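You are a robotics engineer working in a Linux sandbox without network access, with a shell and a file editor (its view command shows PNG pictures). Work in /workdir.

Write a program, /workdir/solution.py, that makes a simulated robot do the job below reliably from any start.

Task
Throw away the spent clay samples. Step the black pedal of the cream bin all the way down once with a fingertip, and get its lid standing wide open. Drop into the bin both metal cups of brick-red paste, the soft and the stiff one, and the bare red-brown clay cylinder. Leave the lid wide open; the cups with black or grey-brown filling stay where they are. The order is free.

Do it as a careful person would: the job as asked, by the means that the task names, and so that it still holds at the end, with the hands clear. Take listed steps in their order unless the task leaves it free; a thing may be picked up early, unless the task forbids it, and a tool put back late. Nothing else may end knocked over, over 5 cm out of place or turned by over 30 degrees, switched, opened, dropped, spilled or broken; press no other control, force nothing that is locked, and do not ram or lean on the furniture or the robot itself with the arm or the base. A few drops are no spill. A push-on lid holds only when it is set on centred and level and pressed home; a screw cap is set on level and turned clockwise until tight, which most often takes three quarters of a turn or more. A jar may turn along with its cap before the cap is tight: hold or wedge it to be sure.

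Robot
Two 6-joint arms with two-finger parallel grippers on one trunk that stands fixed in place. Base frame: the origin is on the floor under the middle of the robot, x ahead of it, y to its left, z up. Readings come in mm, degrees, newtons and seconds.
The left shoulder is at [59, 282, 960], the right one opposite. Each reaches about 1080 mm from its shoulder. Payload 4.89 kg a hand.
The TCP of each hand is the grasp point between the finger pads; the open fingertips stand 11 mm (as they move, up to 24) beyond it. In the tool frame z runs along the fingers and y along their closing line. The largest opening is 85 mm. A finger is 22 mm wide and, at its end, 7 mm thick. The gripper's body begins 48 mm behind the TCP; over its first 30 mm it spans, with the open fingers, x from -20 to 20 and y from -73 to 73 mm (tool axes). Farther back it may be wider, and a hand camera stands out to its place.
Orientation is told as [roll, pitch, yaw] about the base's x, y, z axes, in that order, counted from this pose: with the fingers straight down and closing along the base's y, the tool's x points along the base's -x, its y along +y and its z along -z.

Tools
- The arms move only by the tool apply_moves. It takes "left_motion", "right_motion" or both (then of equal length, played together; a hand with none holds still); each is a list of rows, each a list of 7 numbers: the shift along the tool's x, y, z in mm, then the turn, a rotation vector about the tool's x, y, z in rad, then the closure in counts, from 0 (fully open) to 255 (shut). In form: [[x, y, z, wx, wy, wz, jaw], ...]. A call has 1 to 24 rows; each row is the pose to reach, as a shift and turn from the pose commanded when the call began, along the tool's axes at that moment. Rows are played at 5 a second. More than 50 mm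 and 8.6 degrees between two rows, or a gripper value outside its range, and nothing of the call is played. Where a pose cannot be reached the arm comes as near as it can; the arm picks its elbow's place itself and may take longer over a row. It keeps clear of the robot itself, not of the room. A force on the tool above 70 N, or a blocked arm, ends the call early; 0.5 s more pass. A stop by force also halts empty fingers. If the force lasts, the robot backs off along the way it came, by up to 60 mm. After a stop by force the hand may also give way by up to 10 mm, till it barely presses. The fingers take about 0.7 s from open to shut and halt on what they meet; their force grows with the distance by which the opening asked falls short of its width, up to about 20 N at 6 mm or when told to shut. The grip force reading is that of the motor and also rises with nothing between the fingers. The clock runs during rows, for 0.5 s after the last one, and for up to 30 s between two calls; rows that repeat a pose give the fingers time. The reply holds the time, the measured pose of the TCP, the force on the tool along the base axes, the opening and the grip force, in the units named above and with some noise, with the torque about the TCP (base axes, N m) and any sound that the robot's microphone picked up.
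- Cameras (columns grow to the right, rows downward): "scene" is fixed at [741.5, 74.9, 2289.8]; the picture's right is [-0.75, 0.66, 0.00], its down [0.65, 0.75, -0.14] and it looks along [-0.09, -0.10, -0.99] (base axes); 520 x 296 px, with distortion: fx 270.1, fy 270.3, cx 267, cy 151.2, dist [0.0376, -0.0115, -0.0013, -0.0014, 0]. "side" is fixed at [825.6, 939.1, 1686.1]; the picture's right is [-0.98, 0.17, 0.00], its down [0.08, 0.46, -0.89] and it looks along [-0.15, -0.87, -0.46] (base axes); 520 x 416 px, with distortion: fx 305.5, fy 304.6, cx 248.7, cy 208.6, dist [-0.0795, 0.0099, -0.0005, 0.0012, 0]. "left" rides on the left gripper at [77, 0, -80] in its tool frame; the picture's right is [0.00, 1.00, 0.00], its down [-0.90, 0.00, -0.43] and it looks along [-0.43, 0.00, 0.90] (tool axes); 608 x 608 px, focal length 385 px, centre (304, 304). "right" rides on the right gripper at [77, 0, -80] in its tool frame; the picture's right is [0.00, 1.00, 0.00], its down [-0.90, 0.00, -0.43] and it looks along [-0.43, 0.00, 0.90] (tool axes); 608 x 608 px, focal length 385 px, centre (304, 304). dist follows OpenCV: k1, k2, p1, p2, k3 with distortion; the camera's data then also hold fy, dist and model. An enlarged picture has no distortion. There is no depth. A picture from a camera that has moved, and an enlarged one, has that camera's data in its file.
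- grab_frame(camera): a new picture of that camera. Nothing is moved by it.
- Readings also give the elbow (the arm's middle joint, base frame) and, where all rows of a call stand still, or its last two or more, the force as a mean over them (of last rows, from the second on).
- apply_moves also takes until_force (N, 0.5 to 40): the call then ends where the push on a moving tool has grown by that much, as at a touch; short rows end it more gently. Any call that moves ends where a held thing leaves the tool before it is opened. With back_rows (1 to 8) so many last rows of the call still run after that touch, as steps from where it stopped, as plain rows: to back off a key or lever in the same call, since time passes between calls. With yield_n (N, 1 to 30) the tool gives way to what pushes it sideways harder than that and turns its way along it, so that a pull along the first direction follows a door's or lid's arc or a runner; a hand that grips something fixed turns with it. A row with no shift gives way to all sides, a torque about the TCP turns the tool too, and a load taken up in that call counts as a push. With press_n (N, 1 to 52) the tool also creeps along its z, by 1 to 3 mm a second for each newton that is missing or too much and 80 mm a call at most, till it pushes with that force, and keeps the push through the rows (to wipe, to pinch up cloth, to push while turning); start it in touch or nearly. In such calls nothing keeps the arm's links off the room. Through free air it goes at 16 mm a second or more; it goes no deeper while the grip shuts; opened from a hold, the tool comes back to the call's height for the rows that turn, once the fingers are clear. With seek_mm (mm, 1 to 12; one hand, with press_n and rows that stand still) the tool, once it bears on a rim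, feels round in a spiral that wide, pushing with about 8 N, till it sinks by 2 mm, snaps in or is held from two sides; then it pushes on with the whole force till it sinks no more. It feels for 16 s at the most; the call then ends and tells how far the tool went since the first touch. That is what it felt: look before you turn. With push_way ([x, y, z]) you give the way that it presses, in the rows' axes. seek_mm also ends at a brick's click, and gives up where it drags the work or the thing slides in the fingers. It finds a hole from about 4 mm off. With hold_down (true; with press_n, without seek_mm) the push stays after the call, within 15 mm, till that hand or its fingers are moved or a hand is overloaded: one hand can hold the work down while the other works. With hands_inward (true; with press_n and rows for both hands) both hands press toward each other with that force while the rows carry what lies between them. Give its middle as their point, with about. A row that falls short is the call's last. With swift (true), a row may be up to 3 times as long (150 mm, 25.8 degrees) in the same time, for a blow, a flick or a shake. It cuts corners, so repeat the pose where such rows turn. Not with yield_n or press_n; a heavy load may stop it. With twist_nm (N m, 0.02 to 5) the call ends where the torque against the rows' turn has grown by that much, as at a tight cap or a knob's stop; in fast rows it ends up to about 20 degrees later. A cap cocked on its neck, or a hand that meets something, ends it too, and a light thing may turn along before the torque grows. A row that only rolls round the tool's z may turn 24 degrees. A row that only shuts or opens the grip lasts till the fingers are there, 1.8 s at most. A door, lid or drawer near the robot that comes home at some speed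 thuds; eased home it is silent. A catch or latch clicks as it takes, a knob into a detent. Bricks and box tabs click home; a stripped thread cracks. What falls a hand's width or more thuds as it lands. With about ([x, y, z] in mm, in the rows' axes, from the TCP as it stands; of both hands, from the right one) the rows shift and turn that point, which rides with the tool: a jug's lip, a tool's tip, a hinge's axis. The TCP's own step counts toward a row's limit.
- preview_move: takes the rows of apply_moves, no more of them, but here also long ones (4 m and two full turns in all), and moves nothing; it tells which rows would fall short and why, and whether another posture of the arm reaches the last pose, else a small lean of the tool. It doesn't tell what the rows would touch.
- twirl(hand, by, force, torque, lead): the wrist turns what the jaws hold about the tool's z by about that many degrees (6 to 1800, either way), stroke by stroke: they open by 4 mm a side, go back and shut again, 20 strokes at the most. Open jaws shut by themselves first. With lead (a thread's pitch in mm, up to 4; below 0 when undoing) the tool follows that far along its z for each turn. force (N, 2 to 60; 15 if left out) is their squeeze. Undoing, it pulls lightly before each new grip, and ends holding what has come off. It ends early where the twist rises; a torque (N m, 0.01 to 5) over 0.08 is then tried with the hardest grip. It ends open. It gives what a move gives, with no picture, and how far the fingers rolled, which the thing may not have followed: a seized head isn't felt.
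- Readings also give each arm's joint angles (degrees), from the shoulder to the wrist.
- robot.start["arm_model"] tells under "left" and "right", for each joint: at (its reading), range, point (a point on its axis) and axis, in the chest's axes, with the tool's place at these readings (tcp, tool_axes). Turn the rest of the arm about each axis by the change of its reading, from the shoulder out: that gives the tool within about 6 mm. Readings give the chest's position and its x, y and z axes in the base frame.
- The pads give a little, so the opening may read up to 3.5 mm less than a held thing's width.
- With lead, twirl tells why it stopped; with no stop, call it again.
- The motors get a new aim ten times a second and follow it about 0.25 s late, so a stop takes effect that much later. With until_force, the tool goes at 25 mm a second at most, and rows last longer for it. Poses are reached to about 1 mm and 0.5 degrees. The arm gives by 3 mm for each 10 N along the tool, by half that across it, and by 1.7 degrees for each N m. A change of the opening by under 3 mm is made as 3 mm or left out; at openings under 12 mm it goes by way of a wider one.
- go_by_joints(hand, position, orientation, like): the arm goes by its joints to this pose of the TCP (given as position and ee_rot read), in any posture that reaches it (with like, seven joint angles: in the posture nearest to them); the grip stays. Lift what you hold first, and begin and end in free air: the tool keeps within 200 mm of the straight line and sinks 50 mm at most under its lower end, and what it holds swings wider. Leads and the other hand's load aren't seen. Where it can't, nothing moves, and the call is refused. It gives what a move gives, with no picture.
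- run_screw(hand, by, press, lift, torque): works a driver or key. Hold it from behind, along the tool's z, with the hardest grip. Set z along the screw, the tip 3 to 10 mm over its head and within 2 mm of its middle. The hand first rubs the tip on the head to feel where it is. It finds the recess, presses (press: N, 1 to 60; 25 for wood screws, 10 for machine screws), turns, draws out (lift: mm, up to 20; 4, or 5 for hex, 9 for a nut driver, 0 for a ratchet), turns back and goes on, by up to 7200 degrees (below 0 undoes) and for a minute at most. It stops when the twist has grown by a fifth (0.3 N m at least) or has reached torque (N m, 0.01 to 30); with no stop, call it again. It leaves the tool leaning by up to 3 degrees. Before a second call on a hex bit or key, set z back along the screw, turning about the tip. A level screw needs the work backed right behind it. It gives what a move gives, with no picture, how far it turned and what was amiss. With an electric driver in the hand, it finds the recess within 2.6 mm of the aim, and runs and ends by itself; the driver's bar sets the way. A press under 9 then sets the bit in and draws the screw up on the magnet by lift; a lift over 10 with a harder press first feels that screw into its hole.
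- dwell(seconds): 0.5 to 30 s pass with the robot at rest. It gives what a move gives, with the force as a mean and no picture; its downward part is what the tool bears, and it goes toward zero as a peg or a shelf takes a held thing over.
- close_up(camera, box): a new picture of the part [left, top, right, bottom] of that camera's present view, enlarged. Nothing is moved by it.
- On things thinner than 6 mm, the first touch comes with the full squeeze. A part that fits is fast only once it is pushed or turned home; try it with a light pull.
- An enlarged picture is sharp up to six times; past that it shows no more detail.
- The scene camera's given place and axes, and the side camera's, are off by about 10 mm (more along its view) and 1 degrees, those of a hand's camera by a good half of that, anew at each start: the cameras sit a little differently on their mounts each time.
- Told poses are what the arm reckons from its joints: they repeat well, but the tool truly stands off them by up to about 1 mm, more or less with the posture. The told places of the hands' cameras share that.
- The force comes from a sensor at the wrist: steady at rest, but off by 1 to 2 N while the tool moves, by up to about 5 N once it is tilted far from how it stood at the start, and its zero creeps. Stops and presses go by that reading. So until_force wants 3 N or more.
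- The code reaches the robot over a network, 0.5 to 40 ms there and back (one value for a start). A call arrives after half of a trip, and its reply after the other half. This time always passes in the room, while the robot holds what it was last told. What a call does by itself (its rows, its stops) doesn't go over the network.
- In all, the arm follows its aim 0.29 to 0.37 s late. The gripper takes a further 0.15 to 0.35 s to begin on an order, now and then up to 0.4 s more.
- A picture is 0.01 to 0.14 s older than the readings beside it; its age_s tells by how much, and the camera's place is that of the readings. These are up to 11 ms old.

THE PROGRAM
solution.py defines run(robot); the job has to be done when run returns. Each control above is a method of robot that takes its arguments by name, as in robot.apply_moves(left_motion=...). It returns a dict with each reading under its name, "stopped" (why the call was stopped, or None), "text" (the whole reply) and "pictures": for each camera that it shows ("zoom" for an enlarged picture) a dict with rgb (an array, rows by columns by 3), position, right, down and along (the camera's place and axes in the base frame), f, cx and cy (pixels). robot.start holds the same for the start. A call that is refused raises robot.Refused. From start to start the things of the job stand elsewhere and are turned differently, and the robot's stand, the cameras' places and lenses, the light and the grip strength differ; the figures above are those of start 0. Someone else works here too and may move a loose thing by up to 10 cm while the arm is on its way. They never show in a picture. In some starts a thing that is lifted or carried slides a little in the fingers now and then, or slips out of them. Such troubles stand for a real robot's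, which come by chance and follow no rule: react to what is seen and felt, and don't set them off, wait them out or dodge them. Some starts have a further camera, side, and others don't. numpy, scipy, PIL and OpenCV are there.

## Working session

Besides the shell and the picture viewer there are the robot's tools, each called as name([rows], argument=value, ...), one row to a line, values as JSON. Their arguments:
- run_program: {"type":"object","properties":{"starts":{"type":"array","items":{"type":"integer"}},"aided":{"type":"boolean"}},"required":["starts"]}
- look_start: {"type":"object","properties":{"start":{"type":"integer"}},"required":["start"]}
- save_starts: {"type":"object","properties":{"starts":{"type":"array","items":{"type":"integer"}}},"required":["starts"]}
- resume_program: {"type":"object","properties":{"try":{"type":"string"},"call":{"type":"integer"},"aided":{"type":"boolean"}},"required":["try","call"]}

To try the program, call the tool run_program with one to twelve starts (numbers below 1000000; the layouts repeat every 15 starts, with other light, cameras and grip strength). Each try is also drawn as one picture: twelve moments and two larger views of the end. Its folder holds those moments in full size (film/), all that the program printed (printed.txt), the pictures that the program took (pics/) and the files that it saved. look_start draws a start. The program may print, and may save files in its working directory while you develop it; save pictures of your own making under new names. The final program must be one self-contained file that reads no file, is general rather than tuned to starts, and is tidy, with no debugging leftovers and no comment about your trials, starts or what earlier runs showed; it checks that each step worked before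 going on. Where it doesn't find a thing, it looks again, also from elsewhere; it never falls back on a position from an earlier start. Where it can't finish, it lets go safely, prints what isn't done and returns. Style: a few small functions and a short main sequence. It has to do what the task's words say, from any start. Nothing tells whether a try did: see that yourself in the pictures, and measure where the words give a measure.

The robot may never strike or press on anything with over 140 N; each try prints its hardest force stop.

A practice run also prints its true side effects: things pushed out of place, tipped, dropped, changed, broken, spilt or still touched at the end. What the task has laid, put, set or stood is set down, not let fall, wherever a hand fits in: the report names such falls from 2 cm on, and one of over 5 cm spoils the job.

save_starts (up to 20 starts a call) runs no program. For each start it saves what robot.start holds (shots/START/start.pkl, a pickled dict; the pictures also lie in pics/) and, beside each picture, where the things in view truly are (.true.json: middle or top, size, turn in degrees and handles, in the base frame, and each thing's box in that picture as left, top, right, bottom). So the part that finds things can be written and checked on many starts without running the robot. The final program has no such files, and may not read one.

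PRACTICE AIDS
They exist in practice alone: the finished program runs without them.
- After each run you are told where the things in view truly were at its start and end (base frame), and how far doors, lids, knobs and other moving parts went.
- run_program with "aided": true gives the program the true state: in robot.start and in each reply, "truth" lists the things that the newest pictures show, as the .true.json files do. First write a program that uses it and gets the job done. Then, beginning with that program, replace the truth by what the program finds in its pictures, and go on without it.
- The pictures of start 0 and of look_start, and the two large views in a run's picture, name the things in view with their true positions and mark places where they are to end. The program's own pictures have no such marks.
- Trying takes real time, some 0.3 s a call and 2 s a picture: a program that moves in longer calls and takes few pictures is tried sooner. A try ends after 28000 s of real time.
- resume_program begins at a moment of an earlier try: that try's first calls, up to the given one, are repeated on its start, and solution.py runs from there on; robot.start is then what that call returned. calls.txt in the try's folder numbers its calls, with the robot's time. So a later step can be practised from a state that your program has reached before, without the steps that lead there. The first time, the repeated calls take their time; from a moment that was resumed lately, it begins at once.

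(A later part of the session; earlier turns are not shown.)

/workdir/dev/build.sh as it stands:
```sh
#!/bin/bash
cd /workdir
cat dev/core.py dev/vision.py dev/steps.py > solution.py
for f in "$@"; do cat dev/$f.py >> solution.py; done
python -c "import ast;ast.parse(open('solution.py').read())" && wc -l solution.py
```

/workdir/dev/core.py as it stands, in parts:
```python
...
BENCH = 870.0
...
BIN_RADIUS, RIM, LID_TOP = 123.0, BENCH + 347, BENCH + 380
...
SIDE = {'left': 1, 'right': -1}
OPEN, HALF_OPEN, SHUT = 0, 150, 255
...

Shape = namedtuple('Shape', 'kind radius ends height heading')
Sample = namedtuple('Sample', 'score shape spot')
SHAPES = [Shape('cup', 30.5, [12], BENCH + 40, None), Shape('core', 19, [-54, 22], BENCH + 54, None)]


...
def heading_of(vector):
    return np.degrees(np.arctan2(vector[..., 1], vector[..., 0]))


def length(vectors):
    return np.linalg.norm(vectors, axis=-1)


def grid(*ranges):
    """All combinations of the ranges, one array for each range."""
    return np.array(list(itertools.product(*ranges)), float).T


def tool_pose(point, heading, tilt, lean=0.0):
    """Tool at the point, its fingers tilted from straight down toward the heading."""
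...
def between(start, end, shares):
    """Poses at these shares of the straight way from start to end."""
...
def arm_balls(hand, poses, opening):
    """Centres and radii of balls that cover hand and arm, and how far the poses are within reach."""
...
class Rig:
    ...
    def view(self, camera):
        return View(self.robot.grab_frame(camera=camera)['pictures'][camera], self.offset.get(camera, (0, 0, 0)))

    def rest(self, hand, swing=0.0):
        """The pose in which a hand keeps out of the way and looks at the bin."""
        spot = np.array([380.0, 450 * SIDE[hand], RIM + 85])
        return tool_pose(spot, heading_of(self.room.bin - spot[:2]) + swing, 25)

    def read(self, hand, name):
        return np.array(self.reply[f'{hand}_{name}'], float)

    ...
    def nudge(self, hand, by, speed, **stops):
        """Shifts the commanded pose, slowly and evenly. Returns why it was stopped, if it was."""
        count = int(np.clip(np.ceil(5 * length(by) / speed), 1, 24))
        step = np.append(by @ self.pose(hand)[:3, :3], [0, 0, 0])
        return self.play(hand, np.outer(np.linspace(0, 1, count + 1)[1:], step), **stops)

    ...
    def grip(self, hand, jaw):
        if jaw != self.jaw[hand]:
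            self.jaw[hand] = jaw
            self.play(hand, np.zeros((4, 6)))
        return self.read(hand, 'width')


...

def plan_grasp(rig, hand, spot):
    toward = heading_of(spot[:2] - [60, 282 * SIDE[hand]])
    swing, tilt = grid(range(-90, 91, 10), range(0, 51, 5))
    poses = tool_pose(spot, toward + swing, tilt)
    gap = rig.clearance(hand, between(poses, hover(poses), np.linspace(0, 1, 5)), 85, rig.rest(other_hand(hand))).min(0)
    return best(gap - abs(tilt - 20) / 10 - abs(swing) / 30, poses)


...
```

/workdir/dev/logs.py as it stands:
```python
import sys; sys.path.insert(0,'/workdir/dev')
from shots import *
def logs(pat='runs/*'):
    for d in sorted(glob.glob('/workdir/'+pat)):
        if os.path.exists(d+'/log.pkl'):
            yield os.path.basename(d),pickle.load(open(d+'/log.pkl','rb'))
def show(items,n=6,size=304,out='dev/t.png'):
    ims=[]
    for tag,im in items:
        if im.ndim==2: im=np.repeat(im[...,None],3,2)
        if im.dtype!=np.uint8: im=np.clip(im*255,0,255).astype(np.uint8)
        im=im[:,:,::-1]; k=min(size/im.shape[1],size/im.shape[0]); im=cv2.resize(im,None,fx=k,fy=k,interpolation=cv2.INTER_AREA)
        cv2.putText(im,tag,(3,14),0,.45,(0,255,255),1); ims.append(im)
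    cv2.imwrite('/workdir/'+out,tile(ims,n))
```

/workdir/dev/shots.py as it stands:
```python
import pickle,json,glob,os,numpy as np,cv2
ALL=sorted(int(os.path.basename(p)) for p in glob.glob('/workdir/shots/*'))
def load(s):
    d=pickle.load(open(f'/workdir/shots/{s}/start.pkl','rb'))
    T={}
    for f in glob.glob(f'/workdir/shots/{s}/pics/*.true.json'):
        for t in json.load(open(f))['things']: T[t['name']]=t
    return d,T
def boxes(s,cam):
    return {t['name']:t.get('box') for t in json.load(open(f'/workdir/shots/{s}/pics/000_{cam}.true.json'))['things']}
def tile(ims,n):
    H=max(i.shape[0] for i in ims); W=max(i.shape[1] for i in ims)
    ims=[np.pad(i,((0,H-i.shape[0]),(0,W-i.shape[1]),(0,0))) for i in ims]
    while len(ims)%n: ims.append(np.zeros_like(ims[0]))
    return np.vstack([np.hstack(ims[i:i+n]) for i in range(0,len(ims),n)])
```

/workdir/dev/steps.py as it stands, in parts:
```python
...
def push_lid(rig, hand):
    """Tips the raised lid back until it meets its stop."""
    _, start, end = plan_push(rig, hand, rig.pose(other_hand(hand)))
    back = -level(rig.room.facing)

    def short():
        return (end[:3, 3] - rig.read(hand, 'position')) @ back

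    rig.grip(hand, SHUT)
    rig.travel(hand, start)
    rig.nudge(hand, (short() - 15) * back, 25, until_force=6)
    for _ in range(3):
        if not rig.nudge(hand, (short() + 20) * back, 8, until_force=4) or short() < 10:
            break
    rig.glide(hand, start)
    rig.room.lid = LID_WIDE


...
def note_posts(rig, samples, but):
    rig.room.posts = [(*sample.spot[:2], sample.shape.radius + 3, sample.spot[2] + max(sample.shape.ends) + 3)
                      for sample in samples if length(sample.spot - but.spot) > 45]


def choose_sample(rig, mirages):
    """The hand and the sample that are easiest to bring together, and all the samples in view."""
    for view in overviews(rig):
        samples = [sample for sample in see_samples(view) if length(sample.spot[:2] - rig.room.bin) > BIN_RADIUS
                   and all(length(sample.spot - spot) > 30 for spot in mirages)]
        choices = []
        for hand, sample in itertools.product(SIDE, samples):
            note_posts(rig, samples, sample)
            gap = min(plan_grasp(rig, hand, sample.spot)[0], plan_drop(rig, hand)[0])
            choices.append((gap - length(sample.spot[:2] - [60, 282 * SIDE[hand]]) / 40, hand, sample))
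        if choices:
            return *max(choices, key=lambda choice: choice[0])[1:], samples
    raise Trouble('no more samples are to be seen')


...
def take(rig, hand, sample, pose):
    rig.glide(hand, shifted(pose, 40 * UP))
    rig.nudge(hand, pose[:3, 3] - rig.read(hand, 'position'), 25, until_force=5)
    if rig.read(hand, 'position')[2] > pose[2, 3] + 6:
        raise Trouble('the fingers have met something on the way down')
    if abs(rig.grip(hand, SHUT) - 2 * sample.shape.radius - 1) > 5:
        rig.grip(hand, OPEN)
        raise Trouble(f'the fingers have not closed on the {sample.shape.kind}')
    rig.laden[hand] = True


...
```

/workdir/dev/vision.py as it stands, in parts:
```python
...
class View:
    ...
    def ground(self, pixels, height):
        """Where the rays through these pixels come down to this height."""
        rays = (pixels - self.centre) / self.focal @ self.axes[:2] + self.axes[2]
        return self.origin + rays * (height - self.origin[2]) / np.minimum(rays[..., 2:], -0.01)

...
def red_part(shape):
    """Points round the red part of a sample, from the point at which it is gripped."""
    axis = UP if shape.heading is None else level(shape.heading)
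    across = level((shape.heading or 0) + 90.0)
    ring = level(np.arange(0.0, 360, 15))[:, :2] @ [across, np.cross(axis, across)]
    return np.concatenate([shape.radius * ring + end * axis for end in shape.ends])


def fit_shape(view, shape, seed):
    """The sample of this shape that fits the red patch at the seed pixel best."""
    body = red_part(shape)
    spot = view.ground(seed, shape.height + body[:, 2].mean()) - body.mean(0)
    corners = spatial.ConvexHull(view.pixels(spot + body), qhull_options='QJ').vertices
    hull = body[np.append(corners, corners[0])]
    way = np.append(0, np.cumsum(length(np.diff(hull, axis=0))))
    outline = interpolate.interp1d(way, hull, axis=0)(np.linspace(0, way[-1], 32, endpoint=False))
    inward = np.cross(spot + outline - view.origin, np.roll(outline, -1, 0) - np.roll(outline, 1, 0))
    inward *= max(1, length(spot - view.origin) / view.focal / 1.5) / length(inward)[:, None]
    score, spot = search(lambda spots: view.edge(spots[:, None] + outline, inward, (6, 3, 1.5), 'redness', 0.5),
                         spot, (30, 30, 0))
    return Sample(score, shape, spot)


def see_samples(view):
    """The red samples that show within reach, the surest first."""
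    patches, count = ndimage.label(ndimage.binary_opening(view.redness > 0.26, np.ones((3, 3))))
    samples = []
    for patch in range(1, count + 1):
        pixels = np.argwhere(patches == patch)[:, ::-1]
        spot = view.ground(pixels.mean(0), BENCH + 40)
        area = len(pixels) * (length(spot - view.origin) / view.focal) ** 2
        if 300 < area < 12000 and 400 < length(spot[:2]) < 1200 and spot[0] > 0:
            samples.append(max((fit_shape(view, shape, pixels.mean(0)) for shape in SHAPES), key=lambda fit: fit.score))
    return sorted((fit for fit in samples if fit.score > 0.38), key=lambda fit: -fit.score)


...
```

run_program(starts=[0,17,18])

```text
start 0: the program ran to its end; ended at 278 s after 130 calls; force stops 0; side effects: none; picture: runs/013_start0/film.png
truly, at the start (base frame, mm): pedal middle [580.0, -250.0, 909.0], turned to -0.0 degrees (shut 0.0, open 6.0); pedal bin lid middle [729.0, -250.0, 1233.0], turned to -0.0 degrees (shut 0.0, open 94.0); stiff paste cup middle [715.0, -37.0, 895.0], turned 158.0 degrees; pedal bin middle [730.0, -250.0, 1042.0], turned -90.0 degrees; stiff clay core middle [686.0, 435.0, 908.0], turned 116.0 degrees; soft paste cup middle [897.0, 109.0, 899.0], turned -72.0 degrees
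truly, at the end (base frame, mm): pedal middle [580.0, -250.0, 909.0], turned to -0.0 degrees (shut 0.0, open 6.0); pedal bin lid middle [878.0, -250.0, 1344.0], turned to 94.0 degrees (shut 0.0, open 94.0); stiff paste cup middle [799.0, -295.0, 919.0], turned -68.0 degrees; pedal bin middle [730.0, -250.0, 1042.0], turned -90.0 degrees; stiff clay core middle [680.0, -196.0, 913.0], turned 51.0 degrees; soft paste cup middle [729.0, -257.0, 919.0], turned -122.0 degrees
truly, parts that move: pedal turns from 0 (shut) to 6 (open) degrees: -0 at the start, -0 to 6.5 on the way, -0 at the end; pedal bin lid turns from 0 (shut) to 94 (open) degrees: -0 at the start, -0 to 94 on the way, 94 at the end; sealant penetrometer start button slides from 0 (shut) to 4 (open) mm: -0 at the start, -0 to -0 on the way, -0 at the end; bath cabinet left drawer slides from 0 (shut) to 360 (open) mm: 0 at the start, 0 to 0 on the way, 0 at the end; sealant penetrometer head slides from 0 (shut) to 88 (open) mm: 0 at the start, 0 to 0 on the way, 0 at the end; sealant penetrometer cone slides from 0 (shut) to 35 (open) mm: 0 at the start, 0 to 0 on the way, 0 at the end; sealant penetrometer clamp knob turns from 0 (shut) to 90 (open) degrees: 0 at the start, 0 to 0 on the way, 0 at the end; soil penetrometer power switch turns from -7 (shut) to 7 (open) degrees: 7 at the start, 7 to 7 on the way, 7 at the end
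Trying again: stopped in row 6 (left hand): the held thing left the tool; the commanded pose is now the measured one
The lid stands wide open and the three samples are in the bin.

start 17: the program ran to its end; ended at 279 s after 125 calls; force stops 0; side effects: none; picture: runs/013_start17/film.png
truly, at the start (base frame, mm): pedal middle [875.0, -177.0, 909.0], turned to -0.0 degrees (shut 0.0, open 6.0); pedal bin lid middle [840.0, -32.0, 1233.0], turned to -0.0 degrees (shut 0.0, open 94.0); stiff paste cup middle [778.0, 270.0, 895.0], turned -48.0 degrees; pedal bin middle [840.0, -31.0, 1042.0], turned 13.0 degrees; stiff clay core middle [829.0, 513.0, 908.0], turned 46.0 degrees; soft paste cup middle [1047.0, 240.0, 899.0], turned 165.0 degrees
truly, at the end (base frame, mm): pedal middle [873.0, -178.0, 909.0], turned to -0.0 degrees (shut 0.0, open 6.0); pedal bin lid middle [804.0, 112.0, 1344.0], turned to 94.0 degrees (shut 0.0, open 94.0); stiff paste cup middle [811.0, -31.0, 926.0], turned -109.0 degrees; pedal bin middle [838.0, -32.0, 1042.0], turned 13.0 degrees; stiff clay core middle [836.0, 40.0, 913.0], turned 28.0 degrees; soft paste cup middle [835.0, -115.0, 919.0], turned -98.0 degrees
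truly, parts that move: pedal turns from 0 (shut) to 6 (open) degrees: -0 at the start, -0 to 6.5 on the way, -0 at the end; pedal bin lid turns from 0 (shut) to 94 (open) degrees: -0 at the start, -0 to 94 on the way, 94 at the end; sealant penetrometer power switch turns from -7 (shut) to 7 (open) degrees: 7 at the start, 7 to 7 on the way, 7 at the end; sealant penetrometer zero button slides from 0 (shut) to 4 (open) mm: -0 at the start, -0 to -0 on the way, -0 at the end; sealant penetrometer start button slides from 0 (shut) to 4 (open) mm: -0 at the start, -0 to -0 on the way, -0 at the end; sealant penetrometer cone slides from 0 (shut) to 35 (open) mm: 0 at the start, 0 to 0 on the way, 0 at the end; bath cabinet left drawer slides from 0 (shut) to 360 (open) mm: 0 at the start, 0 to 0 on the way, 0 at the end; bath cabinet right drawer slides from 0 (shut) to 360 (open) mm: 0 at the start, 0 to 0 on the way, 0 at the end
The lid stands wide open and the three samples are in the bin.

start 18: the program ran to its end; ended at 226 s after 108 calls; force stops 0; side effects: none; picture: runs/013_start18/film.png
truly, at the start (base frame, mm): pedal middle [546.0, 201.0, 909.0], turned to -0.0 degrees (shut 0.0, open 6.0); pedal bin lid middle [643.0, 314.0, 1233.0], turned to -0.0 degrees (shut 0.0, open 94.0); stiff paste cup middle [269.0, 695.0, 895.0], turned -64.0 degrees; pedal bin middle [644.0, 315.0, 1042.0], turned -41.0 degrees; stiff clay core middle [398.0, 735.0, 908.0], turned -74.0 degrees; soft paste cup middle [543.0, 765.0, 899.0], turned 78.0 degrees
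truly, at the end (base frame, mm): pedal middle [546.0, 201.0, 909.0], turned to -0.0 degrees (shut 0.0, open 6.0); pedal bin lid middle [741.0, 427.0, 1344.0], turned to 94.0 degrees (shut 0.0, open 94.0); pedal bin middle [644.0, 315.0, 1042.0], turned -41.0 degrees; stiff clay core middle [666.0, 309.0, 932.0], turned -113.0 degrees
truly, parts that move: pedal turns from 0 (shut) to 6 (open) degrees: -0 at the start, -0 to 6.5 on the way, -0 at the end; pedal bin lid turns from 0 (shut) to 94 (open) degrees: -0 at the start, -0 to 94 on the way, 94 at the end; sealant penetrometer power switch turns from -7 (shut) to 7 (open) degrees: 7 at the start, 7 to 7 on the way, 7 at the end; sealant penetrometer zero button slides from 0 (shut) to 4 (open) mm: -0 at the start, -0 to -0 on the way, -0 at the end; sealant penetrometer start button slides from 0 (shut) to 4 (open) mm: -0 at the start, -0 to -0 on the way, -0 at the end; bath cabinet left drawer slides from 0 (shut) to 360 (open) mm: 0 at the start, 0 to 0 on the way, 0 at the end; bath cabinet right drawer slides from 0 (shut) to 360 (open) mm: 0 at the start, 0 to 0 on the way, 0 at the end; sealant penetrometer head slides from 0 (shut) to 88 (open) mm: 0 at the start, 0 to 0 on the way, 0 at the end
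The lid stands wide open and the three samples are in the bin.
```

```bash
cd /workdir && grep -v -E "^(view|plan_|route)" runs/013_start0/trace.txt | sed -n '/mouth_contrast/,$p' | cut -c1-200; cat > dev/dbg2.py <<'E'
import sys,warnings,time; sys.path.insert(0,'dev'); warnings.simplefilter('ignore')
from logs import *
exec(open('dev/core.py').read()+open('dev/vision.py').read())
np.set_printoptions(precision=0,suppress=True,linewidth=200)
a=tool_pose([380,450,1302],-46,25)
for b in tool_pose([512,282,1229],0,0),tool_pose([567,80,1109],-22,33):
    P=between(a,b,np.linspace(0,1,11)); c,r,reach=arm_balls('left',P,85); print(reach); print(c[:,24,:].T)
E
python dev/dbg2.py
```

```text
mouth_contrast (, [ 729.78 -248.63]) -> 1.38  [0.0s]
see_samples () -> (cup:0.69@[899.  109.1 910. ], cup:0.53@[690.4 433.6 910. ], cup:0.51@[715.8 -34.9 910. ])  [0.0s]
choose_sample (, ()) -> (left, cup:0.53@[690.4 433.6 910. ], (cup:0.69@[899.  109.1 910. ], cup:0.53@[690.4 433.6 910. ], cup:0.51@[715.8 -34.9 910. ]))  [0.6s]
see_samples () -> (core:0.88@[683.6 434.9 924. ])  [0.0s]
see_samples () -> (core:0.91@[684.4 434.8 924. ])  [0.0s]
nudge (, left, [ -0.38   0.88 -40.3 ], 25) -> None t=141.0 [684.3, 435.0, 923.8] F[-0.8, -0.4, 0.4] w85.3 [] [0.0s]
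grip (, left, 255) -> 37.7 t=143.5 [684.3, 434.9, 923.9] F[-0.8, -0.5, 0.4] w37.7 [] [0.0s]
take (, left, core:0.91@[684.4 434.8 924. ], P[684.4 434.8 924. ] h14 t20) -> None  [0.0s]
grip (, left, 0) -> 85.3 t=147.4 [675.5, 432.4, 1047.1] F[-0.3, -0.7, -0.5] w85.3 [] [0.0s]
put_back (, left, P[684.4 434.8 924. ] h14 t20) -> None  [0.0s]
grip (, right, 0) -> 85.3 t=147.4 [380.1, -449.5, 1301.6] F[-0.2, 0.6, -1.1] w85.3 [] [0.0s]
grip (, left, 0) -> 85.3 t=154.7 [380.2, 450.2, 1302.4] F[1.7, 0.2, -0.6] w85.3 [] [0.0s]
fit_wall (, [ 729.78 -248.63]) -> (0.82, [ 724.71 -247.76])  [0.1s]
mouth_contrast (, [ 729.78 -248.63]) -> 1.38  [0.0s]
see_samples () -> (cup:0.68@[899.  108.8 910. ], core:0.55@[682.1 430.3 924. ], cup:0.50@[716.3 -34.5 910. ])  [0.0s]
choose_sample (, ()) -> (left, core:0.55@[682.1 430.3 924. ], (cup:0.68@[899.  108.8 910. ], core:0.55@[682.1 430.3 924. ], cup:0.50@[716.3 -34.5 910. ]))  [0.6s]
see_samples () -> (core:0.86@[676.6 435.7 924. ])  [0.0s]
see_samples () -> (core:0.90@[678.  435.5 924. ])  [0.0s]
nudge (, left, [ -0.15   0.09 -39.7 ], 25) -> None t=169.7 [678.1, 435.3, 924.8] F[-0.3, -0.9, 0.3] w85.3 [] [0.0s]
grip (, left, 255) -> 37.7 t=172.0 [677.8, 435.5, 924.1] F[0.0, -0.4, -0.2] w37.7 [] [0.0s]
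take (, left, core:0.90@[678.  435.5 924. ], P[678.  435.5 924. ] h14 t20) -> None  [0.0s]
fit_wall (, [ 729.78 -248.63]) -> (0.82, [ 724.56 -247.65])  [0.1s]
mouth_contrast (, [ 729.78 -248.63]) -> 1.49  [0.0s]
grip (, left, 0) -> 84.7 t=186.6 [729.4, -248.9, 1283.1] F[2.2, 1.1, -0.3] w84.7 ['heard: thud'] [0.0s]
grip (, right, 0) -> 85.3 t=186.6 [380.1, -449.5, 1301.6] F[0.2, 1.0, -0.9] w85.3 ['heard: thud'] [0.0s]
grip (, left, 0) -> 85.3 t=196.8 [379.8, 450.4, 1302.0] F[2.2, 0.6, -0.1] w85.3 [] [0.0s]
fit_wall (, [ 729.78 -248.63]) -> (0.82, [ 724.74 -247.74])  [0.1s]
mouth_contrast (, [ 729.78 -248.63]) -> 1.40  [0.0s]
see_samples () -> (cup:0.68@[898.8 109.1 910. ], cup:0.50@[716.2 -34.5 910. ], core:0.43@[ 730.4 -247.1  924. ], core:0.42@[ 685.5 -216.4  924. ])  [0.0s]
choose_sample (, ()) -> (left, cup:0.50@[716.2 -34.5 910. ], (cup:0.68@[898.8 109.1 910. ], cup:0.50@[716.2 -34.5 910. ]))  [0.4s]
see_samples () -> (cup:0.87@[711.9 -35.3 910. ], cup:0.46@[897.3 111.3 910. ])  [0.0s]
see_samples () -> (cup:0.89@[711.2 -35.8 910. ])  [0.0s]
nudge (, left, [ -0.55  -0.48 -40.2 ], 25) -> None t=214.3 [710.6, -36.0, 910.2] F[0.8, 0.2, -0.7] w84.7 [] [0.0s]
grip (, left, 255) -> 63.9 t=216.3 [710.6, -35.7, 910.3] F[1.4, 0.2, -0.9] w63.9 [] [0.0s]
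take (, left, cup:0.89@[711.2 -35.8 910. ], P[711.2 -35.8 910. ] h-26 t20) -> None  [0.0s]
fit_wall (, [ 729.78 -248.63]) -> (0.82, [ 724.58 -247.78])  [0.1s]
mouth_contrast (, [ 729.78 -248.63]) -> 1.51  [0.0s]
grip (, left, 0) -> 85.3 t=226.6 [730.1, -248.2, 1282.9] F[3.0, 1.3, -0.7] w85.3 ['heard: thud'] [0.0s]
grip (, right, 0) -> 85.3 t=226.6 [380.1, -449.5, 1301.6] F[0.5, 1.4, -1.1] w85.3 ['heard: thud'] [0.0s]
grip (, left, 0) -> 85.3 t=236.9 [380.0, 450.0, 1302.1] F[2.6, 0.0, -0.4] w85.3 [] [0.0s]
fit_wall (, [ 729.78 -248.63]) -> (0.82, [ 724.77 -247.73])  [0.1s]
mouth_contrast (, [ 729.78 -248.63]) -> 1.39  [0.0s]
see_samples () -> (cup:0.68@[899.1 109.  910. ])  [0.0s]
choose_sample (, ()) -> (left, cup:0.68@[899.1 109.  910. ], (cup:0.68@[899.1 109.  910. ]))  [0.2s]
see_samples () -> (cup:0.93@[895.6 109.4 910. ])  [0.0s]
see_samples () -> (cup:0.86@[896.2 109.1 910. ])  [0.0s]
nudge (, left, [ -0.37   0.31 -40.3 ], 25) -> None t=254.1 [896.1, 109.1, 909.8] F[0.4, 0.1, -0.2] w85.3 [] [0.0s]
grip (, left, 255) -> 63.9 t=256.4 [896.1, 109.1, 909.9] F[0.4, -0.4, -0.5] w63.9 [] [0.0s]
take (, left, cup:0.86@[896.2 109.1 910. ], P[896.2 109.1 910. ] h-12 t20) -> None  [0.0s]
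fit_wall (, [ 729.78 -248.63]) -> (0.82, [ 724.73 -247.73])  [0.1s]
mouth_contrast (, [ 729.78 -248.63]) -> 1.50  [0.0s]
grip (, left, 0) -> 85.3 t=267.7 [729.3, -249.0, 1282.8] F[2.5, 0.7, 0.0] w85.3 ['heard: thud'] [0.0s]
grip (, right, 0) -> 85.3 t=267.7 [380.1, -449.5, 1301.6] F[1.0, 1.0, -1.3] w85.3 ['heard: thud'] [0.0s]
grip (, left, 0) -> 85.3 t=278.0 [379.9, 450.2, 1301.4] F[2.5, 0.6, -0.2] w85.3 [] [0.0s]
fit_wall (, [ 729.78 -248.63]) -> (0.82, [ 725.32 -248.1 ])  [0.1s]
mouth_contrast (, [ 729.78 -248.63]) -> 1.40  [0.0s]
[-22. -36. -39. -32. -19.  -4.  12.  26.  39.  52.  63.]
[[  41.   11.  -13.  -30.  -39.  -41.  -36.  -25.  -10.    9.   30.]
 [ 176.  181.  193.  209.  227.  243.  258.  270.  278.  284.  286.]
 [1332. 1333. 1336. 1342. 1349. 1357. 1364. 1371. 1377. 1381. 1384.]]
[-22. -52. -62. -50. -25.   2.  26.  43.  54.  60.  64.]
[[  41.   -4.  -47.  -80.  -99. -103.  -93.  -72.  -45.  -13.   20.]
 [ 176.  173.  184.  206.  234.  262.  284.  299.  305.  302.  292.]
 [1332. 1325. 1323. 1325. 1333. 1343. 1356. 1368. 1378. 1383. 1385.]]
```

View /workdir/runs/013_start0/film.png

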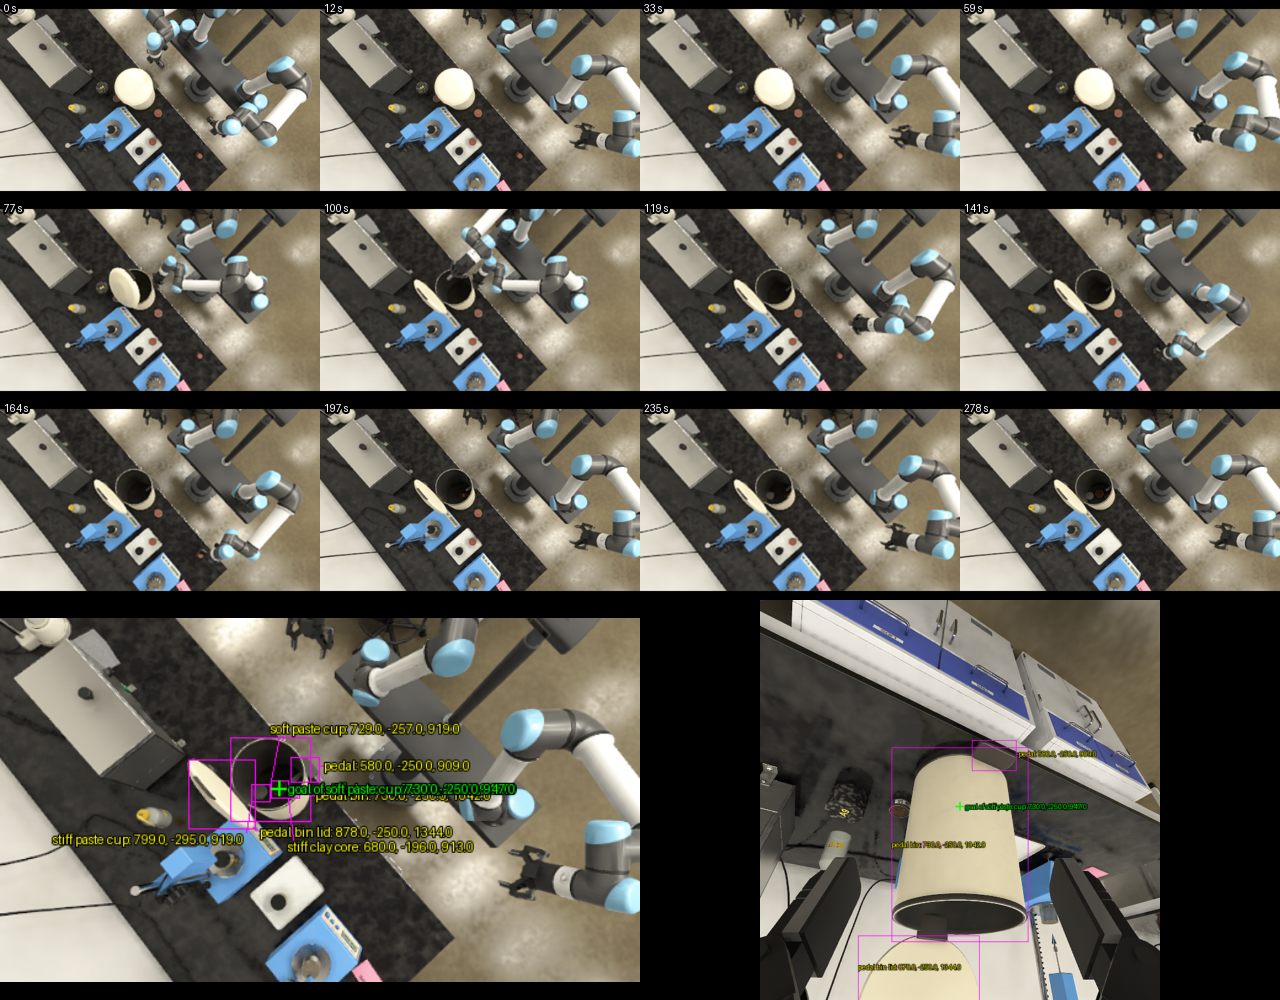

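```bash
cd /workdir && cat > dev/dbg2.py <<'E'
import sys,warnings,time; sys.path.insert(0,'dev'); warnings.simplefilter('ignore')
from logs import *
exec(open('dev/core.py').read()+open('dev/vision.py').read())
np.set_printoptions(precision=0,suppress=True,linewidth=200)
for x,y,z,t in[(380,450,1302,25),(420,450,1302,25),(450,450,1302,25),(420,400,1302,25),(400,350,1302,25),(380,330,1302,25),(420,450,1302,15),(450,480,1310,20),(400,400,1320,20)]:
    out=[]
    for c in([730,-250],[840,-31],[693,-37],[644,315],[780,250],[644,-315]):
        a=tool_pose([x,y,z],heading_of(np.array(c)-[x,y]),t)
        m=[arm_balls('left',a,85)[2]]
        for b in tool_pose([512,282,1229],0,0),tool_pose([567,80,1109],-22,33),tool_pose([700,300,1050],0,20):
            P=between(a,b,np.linspace(0,1,11)); m.append(arm_balls('left',P,85)[2].min())
        out.append(np.array(m))
    print(x,y,z,t,*out)
E
python dev/dbg2.py
```

```text
380 450 1302 25 [  6. -19. -43. -14.] [-21. -39. -62. -36.] [ -3. -26. -50. -21.] [-53. -62. -77. -62.] [-54. -62. -78. -63.] [ 18. -12. -36.  -4.]
420 450 1302 25 [ 30.   4. -20.  13.] [ -1. -14. -35.  -9.] [ 20.  -1. -23.   6.] [-32. -35. -48. -33.] [-35. -37. -50. -35.] [ 41.  11. -14.  23.]
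450 450 1302 25 [49. 21. -3. 34.] [ 19.   6. -15.  13.] [43. 17. -7. 28.] [ -8. -11. -27.  -9.] [-14. -15. -29. -14.] [42. 26.  3. 42.]
420 400 1302 25 [ -1.  -6. -21.  -4.] [-32. -32. -39. -32.] [-12. -15. -26. -13.] [-61. -61. -61. -61.] [-60. -60. -60. -60.] [ 13.   3. -13.   8.]
400 350 1302 25 [-34. -34. -34. -34.] [-58. -58. -58. -58.] [-46. -46. -46. -46.] [-48. -48. -48. -48.] [-56. -56. -56. -56.] [-21. -21. -25. -21.]
380 330 1302 25 [-51. -51. -51. -51.] [-67. -67. -67. -67.] [-61. -61. -61. -61.] [-28. -28. -28. -28.] [-44. -44. -44. -44.] [-39. -39. -39. -39.]
420 450 1302 15 [22. 13. -6. 18.] [  4.   1. -16.   3.] [17.  9. -9. 13.] [-13. -13. -23. -13.] [-15. -15. -24. -15.] [31. 18. -3. 26.]
450 480 1310 20 [49. 30.  4. 46.] [45. 21. -6. 31.] [53. 28.  1. 43.] [ 26.  13. -11.  19.] [ 19.   9. -14.  13.] [42. 34.  7. 42.]
400 400 1320 20 [ -8. -10. -21.  -9.] [-32. -32. -37. -32.] [-17. -17. -27. -17.] [-53. -53. -53. -53.] [-52. -52. -52. -52.] [  4.  -1. -16.   1.]
```

```bash
cd /workdir && sed -i 's/^for x,y,z,t in.*/for x,y,z,t in[(400,550,1302,25),(430,540,1302,22),(450,520,1302,22),(400,600,1302,22),(450,550,1302,22),(470,500,1302,22),(430,540,1380,22)]:/' dev/dbg2.py && python dev/dbg2.py; grep -E "^route" runs/013_start18/trace.txt | cut -c1-180 | head -30
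```

```text
400 550 1302 25 [ 32.  11. -27.  32.] [ 45.   1. -36.  19.] [ 36.   9. -30.  31.] [ 54.  -5. -43.  10.] [ 51.  -8. -48.   4.] [ 26.  15. -22.  26.]
430 540 1302 22 [ 38.  25. -10.  38.] [ 52.  17. -17.  35.] [ 41.  23. -12.  41.] [ 60.  12. -22.  28.] [ 52.   9. -27.  23.] [32. 28. -5. 32.]
450 520 1302 22 [42. 31. -0. 42.] [56. 23. -7. 41.] [45. 29. -2. 45.] [ 58.  19. -13.  34.] [ 46.  14. -17.  26.] [35. 34.  4. 35.]
400 600 1302 22 [ 29.  20. -20.  29.] [ 41.  14. -30.  39.] [ 32.  19. -23.  32.] [ 47.  11. -34.  35.] [ 53.   8. -37.  30.] [ 24.  24. -16.  24.]
450 550 1302 22 [38. 34.  1. 38.] [52. 27. -8. 51.] [41. 32. -1. 41.] [ 57.  25. -10.  46.] [ 66.  21. -13.  39.] [32. 32.  5. 32.]
470 500 1302 22 [45. 37.  9. 45.] [61. 30.  2. 48.] [48. 35.  7. 48.] [56. 25. -3. 39.] [43. 21. -7. 31.] [38. 38. 13. 38.]
430 540 1380 22 [38. 36. -2. 38.] [ 52.  30. -10.  45.] [41. 34. -4. 41.] [ 60.  27. -13.  40.] [ 67.  24. -15.  34.] [32. 32.  2. 32.]
route (, left, P[ 380.  450. 1302.] h-30 t25) -> (P[ 400.3  416.3 1374.2] h-19 t15, P[ 380.  450. 1302.] h-30 t25)  [0.4s]
route (, right, P[ 380. -450. 1302.] h71 t25) -> (P[ 411.8 -399.8 1334.1] h48 t17, P[ 380. -450. 1302.] h71 t25)  [0.2s]
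route (, left, P[ 380.  450. 1302.] h-27 t25) -> (P[ 380.  450. 1302.] h-27 t25)  [0.0s]
route (, right, P[ 439.8  103.9 1109.2] h46 t32) -> (P[ 481.7 -294.6 1299.4] h67 t26, P[ 439.8  103.9 1109.2] h46 t32)  [0.4s]
route (, right, P[ 380. -450. 1302.] h71 t25) -> (P[ 467.2 -200.8 1235.1] h62 t28, P[ 452.  -347.9 1301.2] h67 t26, P[ 380. -450. 1302.] h71 t25)  [0.3s]
route (, left, P[ 354.1  282.5 1109.2] h6 t33) -> (P[ 385.9  401.9 1395. ] h-27 t25, P[ 461.4  345.9 1327.1] h-27 t25, P[ 354.1  282.5 1109.2] h6 t33)  [0.7s]
route (, left, P[ 380.  450. 1302.] h-27 t25) -> (P[ 473.7  349.2 1316.6] h-23 t26, P[ 370.3  441.6 1386.9] h-23 t26, P[ 380.  450. 1302.] h-27 t25)  [0.8s]
route (, right, P[ 509.8  163.1 1070. ] h48 t35) -> (P[ 491.8 -285.8 1294.9] h67 t26, P[ 509.8  163.1 1070. ] h48 t35)  [0.5s]
route (, right, P[542.2 188.4 965. ] h48 t35) -> (P[542.2 188.4 965. ] h48 t35)  [0.0s]
route (, left, P[ 604.1  326.3 1403.2] h49 t80) -> (P[ 511.1  411.5 1399.2] h-27 t25, P[ 604.1  326.3 1403.2] h49 t80)  [0.5s]
route (, left, P[ 380.  450. 1302.] h-27 t25) -> (P[ 473.5  411.  1357.1] h-27 t25, P[ 380.  450. 1302.] h-27 t25)  [0.4s]
route (, right, P[ 380. -450. 1302.] h71 t25) -> (P[ 465.  -336.5 1285.8] h68 t26, P[ 380. -450. 1302.] h71 t25)  [0.4s]
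route (, left, P[ 526.9  758.7 1048.2] h46 t20) -> (P[ 526.9  758.7 1048.2] h46 t20)  [0.0s]
route (, left, P[ 535.9  759.4 1048.2] h45 t20) -> (P[ 535.9  759.4 1048.2] h45 t20)  [0.0s]
route (, left, P[ 646.5  314.2 1283. ] h3 t35) -> (P[ 565.6  476.6 1283.3] h19 t29, P[ 646.5  314.2 1283. ] h3 t35)  [0.5s]
route (, left, P[ 380.  450. 1302.] h-27 t25) -> (P[ 460.6  423.1 1313.1] h-27 t25, P[ 380.  450. 1302.] h-27 t25)  [0.5s]
route (, left, P[ 265.4  712.4 1050. ] h64 t0) -> (P[ 265.4  712.4 1050. ] h64 t0)  [0.0s]
route (, left, P[ 268.   694.5 1050. ] h63 t0) -> (P[ 268.   694.5 1050. ] h63 t0)  [0.0s]
route (, left, P[ 646.5  314.2 1283. ] h3 t35) -> (P[ 438.6  573.  1289.8] h30 t19, P[ 646.5  314.2 1283. ] h3 t35)  [0.4s]
route (, left, P[ 380.  450. 1302.] h-27 t25) -> (P[ 460.6  423.1 1313.1] h-27 t25, P[ 380.  450. 1302.] h-27 t25)  [0.5s]
route (, left, P[ 386.4  739.5 1062.2] h54 t20) -> (P[ 386.4  739.5 1062.2] h54 t20)  [0.0s]
route (, left, P[ 390.4  726.9 1062.2] h53 t20) -> (P[ 390.4  726.9 1062.2] h53 t20)  [0.0s]
route (, left, P[ 646.5  314.2 1283. ] h3 t35) -> (P[ 598.8  426.5 1296.3] h19 t30, P[ 646.5  314.2 1283. ] h3 t35)  [0.4s]
route (, left, P[ 380.  450. 1302.] h-27 t25) -> (P[ 460.6  423.1 1313.1] h-27 t25, P[ 380.  450. 1302.] h-27 t25)  [0.5s]
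```

View /workdir/runs/013_start18/film.png

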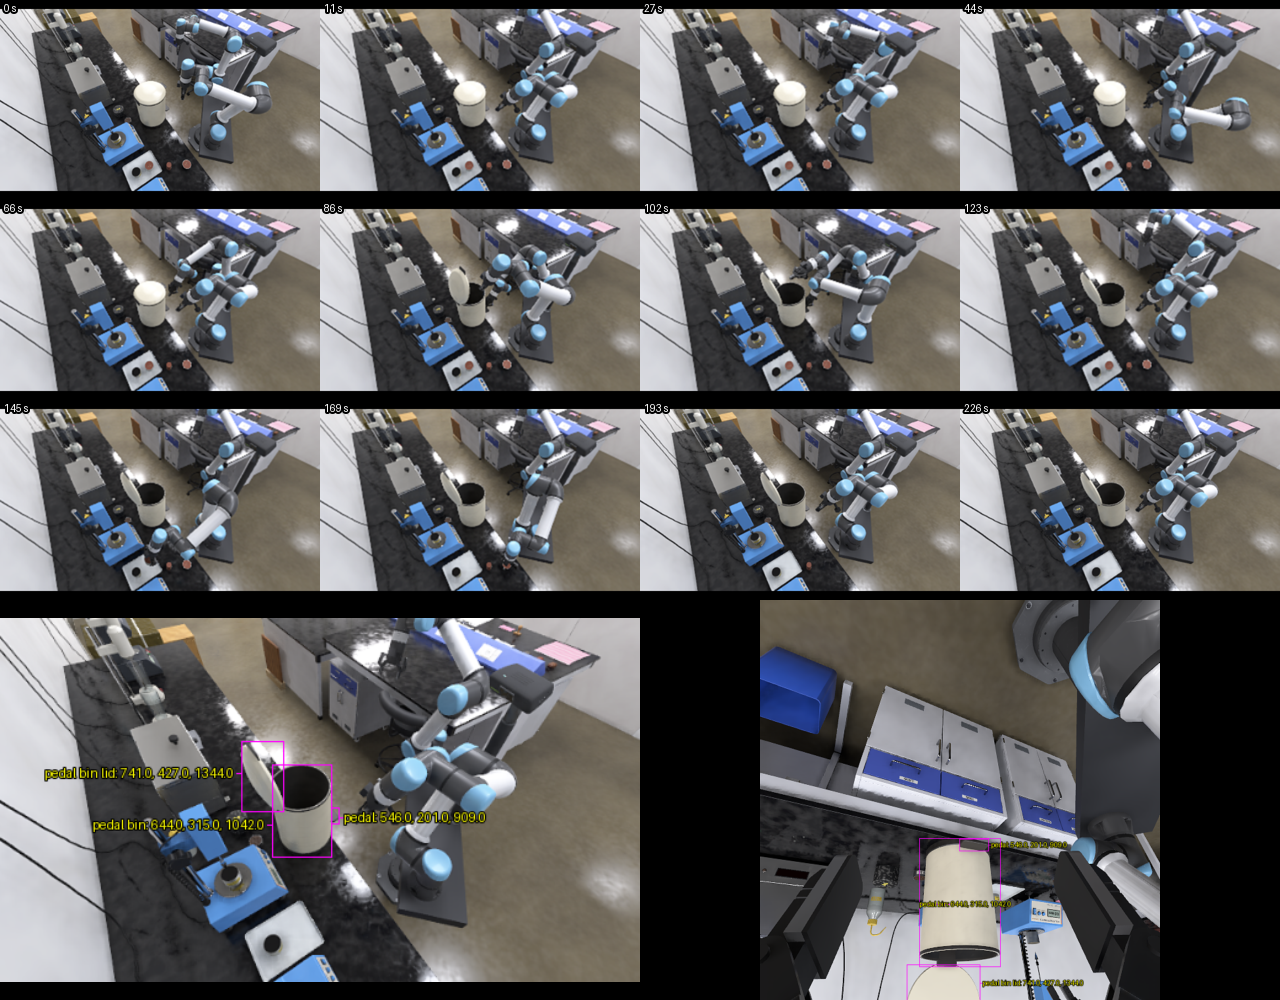

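```bash
cd /workdir && python - <<'E'
c=open('dev/core.py').read()
c=c.replace('''Shape = namedtuple('Shape', 'kind radius ends height heading')
Sample = namedtuple('Sample', 'score shape spot')
SHAPES = [Shape('cup', 30.5, [12], BENCH + 40, None), Shape('core', 19, [-54, 22], BENCH + 54, None)]
''','''# A shape: the radius and the ends of its red part, the heights of its middle and of the grip, its heading if it lies.
Shape = namedtuple('Shape', 'kind radius ends middle grip heading')
Sample = namedtuple('Sample', 'score shape spot')
SHAPES = [Shape('cup', 30.5, [27], 25, 40, None), Shape('core', 19, [-38, 38], 38, 54, None),
          *(Shape('cup', 30.5, [25], 32, 36, heading) for heading in range(0, 360, 10)),
          *(Shape('core', 19, [-38, 38], 19, 28, heading) for heading in range(0, 180, 10))]
''')
c=c.replace('''        spot = np.array([380.0, 450 * SIDE[hand], RIM + 85])
        return tool_pose(spot, heading_of(self.room.bin - spot[:2]) + swing, 25)''','''        spot = np.array([470.0, 500 * SIDE[hand], RIM + 95])
        return tool_pose(spot, heading_of(self.room.bin - spot[:2]) + swing, 22)''')
c=c.replace('''def plan_grasp(rig, hand, spot):
    toward = heading_of(spot[:2] - [60, 282 * SIDE[hand]])
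    swing, tilt = grid(range(-90, 91, 10), range(0, 51, 5))
    poses = tool_pose(spot, toward + swing, tilt)
''','''def plan_grasp(rig, hand, sample):
    """A pose with the open fingers round the sample; across it, if it lies."""
    toward, lying = heading_of(sample.spot[:2] - [60, 282 * SIDE[hand]]), sample.shape.heading
    swings = range(-90, 91, 10) if lying is None else (lying - toward) % 180 + np.array([0, -180])
    swing, tilt = grid(swings, range(0, 51, 5))
    poses = tool_pose(np.append(sample.spot[:2], BENCH + sample.shape.grip), toward + swing, tilt)
''')
open('dev/core.py','w').write(c)
v=open('dev/vision.py').read()
v=v.replace('"""Points round the red part of a sample, from the point at which it is gripped."""','"""Points round the red part of a sample, from its middle."""')
v=v.replace('''    spot = view.ground(seed, shape.height + body[:, 2].mean()) - body.mean(0)
''','''    spot = view.ground(seed, BENCH + shape.middle + body[:, 2].mean()) - body.mean(0)
    if len(shape.ends) == 1 and body.mean(0) @ (view.origin - spot) < 4 * length(view.origin - spot):
        return Sample(0.0, shape, spot)
''')
v=v.replace('''    return Sample(score, shape, spot)


def see''','''    return Sample(score - 0.08 * (shape.heading is not None), shape, spot)


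def see''')
open('dev/vision.py','w').write(v)
s=open('dev/steps.py').read()
s=s.replace('''    rig.nudge(hand, (short() - 15) * back, 25, until_force=6)
    for _ in range(3):
        if not rig.nudge(hand, (short() + 20) * back, 8, until_force=4) or short() < 10:
''','''    rig.nudge(hand, (short() - 28) * back, 25, until_force=6)
    for _ in range(3):
        if not rig.nudge(hand, (short() + 15) * back, 9, until_force=4) or short() < 20:
''')
s=s.replace('''    rig.room.posts = [(*sample.spot[:2], sample.shape.radius + 3, sample.spot[2] + max(sample.shape.ends) + 3)
                      for sample in samples if length(sample.spot - but.spot) > 45]''','''    rig.room.posts = [(*spot[:2], shape.radius + 3 if shape.heading is None else 42, BENCH + 2 * shape.middle + 4)
                      for _, shape, spot in samples if length(spot[:2] - but.spot[:2]) > 35]''')
s=s.replace('plan_grasp(rig, hand, sample.spot)','plan_grasp(rig, hand, sample)')
s=s.replace('''            choices.append((gap - length(sample.spot[:2] - [60, 282 * SIDE[hand]]) / 40, hand, sample))''','''            if gap > -15:
                choices.append((gap - length(sample.spot[:2] - [60, 282 * SIDE[hand]]) / 40, hand, sample))''')
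open('dev/steps.py','w').write(s)
E
dev/build.sh trace; python dev/samp_test.py; python dev/samp_test2.py
```

```text
803 solution.py
scene miss 2 [(18, 'stiff clay core'), (18, 'stiff paste cup')] wrong kind 10 err [19.92 33.3  53.07] score [0.41 0.43 0.49 0.6 ]
[[137.     0.    25.31   0.41   1.  ]
 [ 70.     0.    19.88   0.42   1.  ]
 [ 70.     1.    18.52   0.42   1.  ]
 [ 47.     1.    11.95   0.42   1.  ]
 [ 69.     1.     5.77   0.42   1.  ]]
1
[[138.     0.46 864.94 412.3 ]]
side miss 17 [(2, 'stiff paste cup'), (17, 'stiff paste cup'), (24, 'soft paste cup'), (32, 'stiff paste cup'), (39, 'soft paste cup'), (54, 'stiff paste cup'), (54, 'soft paste cup'), (62, 'stiff clay core'), (62, 'stiff paste cup'), (62, 'soft paste cup'), (77, 'stiff paste cup'), (92, 'stiff paste cup')] wrong kind 4 err [12.73 26.72 71.6 ] score [0.38 0.41 0.45 0.58]
[[107.     2.    19.41   0.38   1.  ]
 [ 47.     1.    11.98   0.39   1.  ]
 [ 99.     1.     6.41   0.39   1.  ]
 [ 14.     2.     6.14   0.39   1.  ]
 [  9.     1.    14.92   0.4    1.  ]]
16
[[107.     0.64 812.41 486.29]
 [ 58.     0.59 745.01 360.97]
 [ 43.     0.58 730.23 375.96]
 [  1.     0.55 817.79 416.77]
 [ 40.     0.54 689.35 456.49]
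 [ 32.     0.53 802.64 538.62]
 [ 76.     0.52 828.   401.12]
 [ 31.     0.51 821.94 400.36]]
start0 stiff clay core *core 0.88 [-4.5 -0.5] | *cup 0.56 FALSE
start0 stiff paste cup *cup 0.88 [-4.9  2.6] | cup 0.68 FALSE | cup 0.44 [-0.5  4.3]
start0 stiff paste cup cup 0.95 [-1.5  3.3] | *cup 0.92 [-5.   2.3] | cup 0.50 FALSE
start0 soft paste cup *cup 0.93 [-3.   0.9]
start16 stiff clay core *core 0.88 [ 4.5 -0.6] | *cup 0.59 FALSE
start16 stiff paste cup *cup 0.79 [-0.4 -3.1] | *cup 0.61 FALSE
start16 soft paste cup *cup 0.92 [ 5.1 -1.8]
start17 stiff paste cup *cup 0.94 [-7.7  7.7] | cup 0.85 [-1.8  4.9]
start18 stiff paste cup *cup 0.84 [-1.9  3.1] | core 0.50 [-0.2  2.2]
start18 stiff clay core *core 0.82 [-2.1  4. ] | cup 0.82 [3.1 4.7]
start18 soft paste cup *cup 0.84 [0.2 5.7]
start20 stiff clay core *core 0.88 [6.4 4.7] | cup 0.75 [6.7 7.5] | cup 0.46 [15.8  3.6]
start20 stiff paste cup *cup 0.89 [5.  3.4] | cup 0.84 [11.7  4.7] | core 0.43 FALSE
start20 soft paste cup *cup 0.86 [7.4 3.1]
start23 stiff paste cup cup 0.65 [30.5 10.1] | *cup 0.64 [-3.6  2. ] | cup 0.50 FALSE
start23 stiff clay core *core 0.70 [-6.2  2.6] | *cup 0.54 FALSE | cup 0.42 [  5.9 -11.3]
start23 soft paste cup *cup 0.57 [-1.7  5.9]
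start24 stiff clay core cup 0.86 [-7.8 -4.2] | *core 0.80 [-5.4 -6.1] | cup 0.76 [-4.7 -8.6] | cup 0.48 FALSE
start24 stiff paste cup *cup 0.84 [-8.  -4.3] | cup 0.58 FALSE
```

```bash
cd /workdir && python - <<'E'
v=open('dev/vision.py').read()
old=v[v.index("    patches, count = ndimage.label("):v.index("    return sorted((fit for fit")]
new='''    patches, count = ndimage.label(view.redness > 0.26)
    depth, samples = ndimage.distance_transform_edt(patches), []
    for patch in np.unique(patches[depth > 1.2]):
        seed = np.argwhere(patches == patch).mean(0)[::-1]
        spot = view.ground(seed, BENCH + 40)
        half_width = depth[patches == patch].max() * length(spot - view.origin) / view.focal
        if 8 < half_width < 50 and 400 < length(spot[:2]) < 1200 and spot[0] > 0:
            samples.append(max((fit_shape(view, shape, seed) for shape in SHAPES), key=lambda fit: fit.score))
'''
v=v.replace(old,new).replace("patches, count = ndimage.label(view.redness > 0.26)","patches = ndimage.label(view.redness > 0.26)[0]").replace("< 4 * length(view.origin - spot)","< 8 * length(view.origin - spot)")
open('dev/vision.py','w').write(v)
E
dev/build.sh trace; time python dev/samp_test.py | head -12; python dev/samp_test2.py | grep -c FALSE;  python dev/samp_test2.py | grep FALSE
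```

```text
803 solution.py
scene miss 2 [(18, 'stiff clay core'), (18, 'stiff paste cup')] wrong kind 10 err [19.91 33.33 53.07] score [0.41 0.43 0.49 0.6 ]
[[137.     0.    25.29   0.41   1.  ]
 [ 70.     0.    19.87   0.42   1.  ]
 [ 70.     1.    18.52   0.42   1.  ]
 [ 47.     1.    12.26   0.42   1.  ]
 [ 69.     1.     5.7    0.42   1.  ]]
1
[[138.     0.46 864.94 412.3 ]]
side miss 17 [(2, 'stiff paste cup'), (17, 'stiff paste cup'), (24, 'soft paste cup'), (32, 'stiff paste cup'), (39, 'soft paste cup'), (54, 'stiff paste cup'), (54, 'soft paste cup'), (62, 'stiff clay core'), (62, 'stiff paste cup'), (62, 'soft paste cup'), (77, 'stiff paste cup'), (92, 'stiff paste cup')] wrong kind 4 err [12.99 26.65 71.84] score [0.38 0.41 0.45 0.58]
[[107.     2.    19.62   0.38   1.  ]
 [ 47.     1.    11.91   0.39   1.  ]
 [ 99.     1.     6.41   0.39   1.  ]
0
real	1m51.368s
user	1m44.616s
sys	0m0.643s
```

```bash
cd /workdir && python - <<'E'
c=open('dev/core.py').read()
c=c.replace("Sample = namedtuple","WIDTH = {'cup': 64, 'core': 38}\nSample = namedtuple")
open('dev/core.py','w').write(c)
s=open('dev/steps.py').read()
s=s.replace("if abs(rig.grip(hand, SHUT) - 2 * sample.shape.radius - 1) > 5:","if not -5 < rig.grip(hand, SHUT) - WIDTH[sample.shape.kind] < 3:")
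open('dev/steps.py','w').write(s)
E
dev/build.sh trace
```

```text
804 solution.py
```

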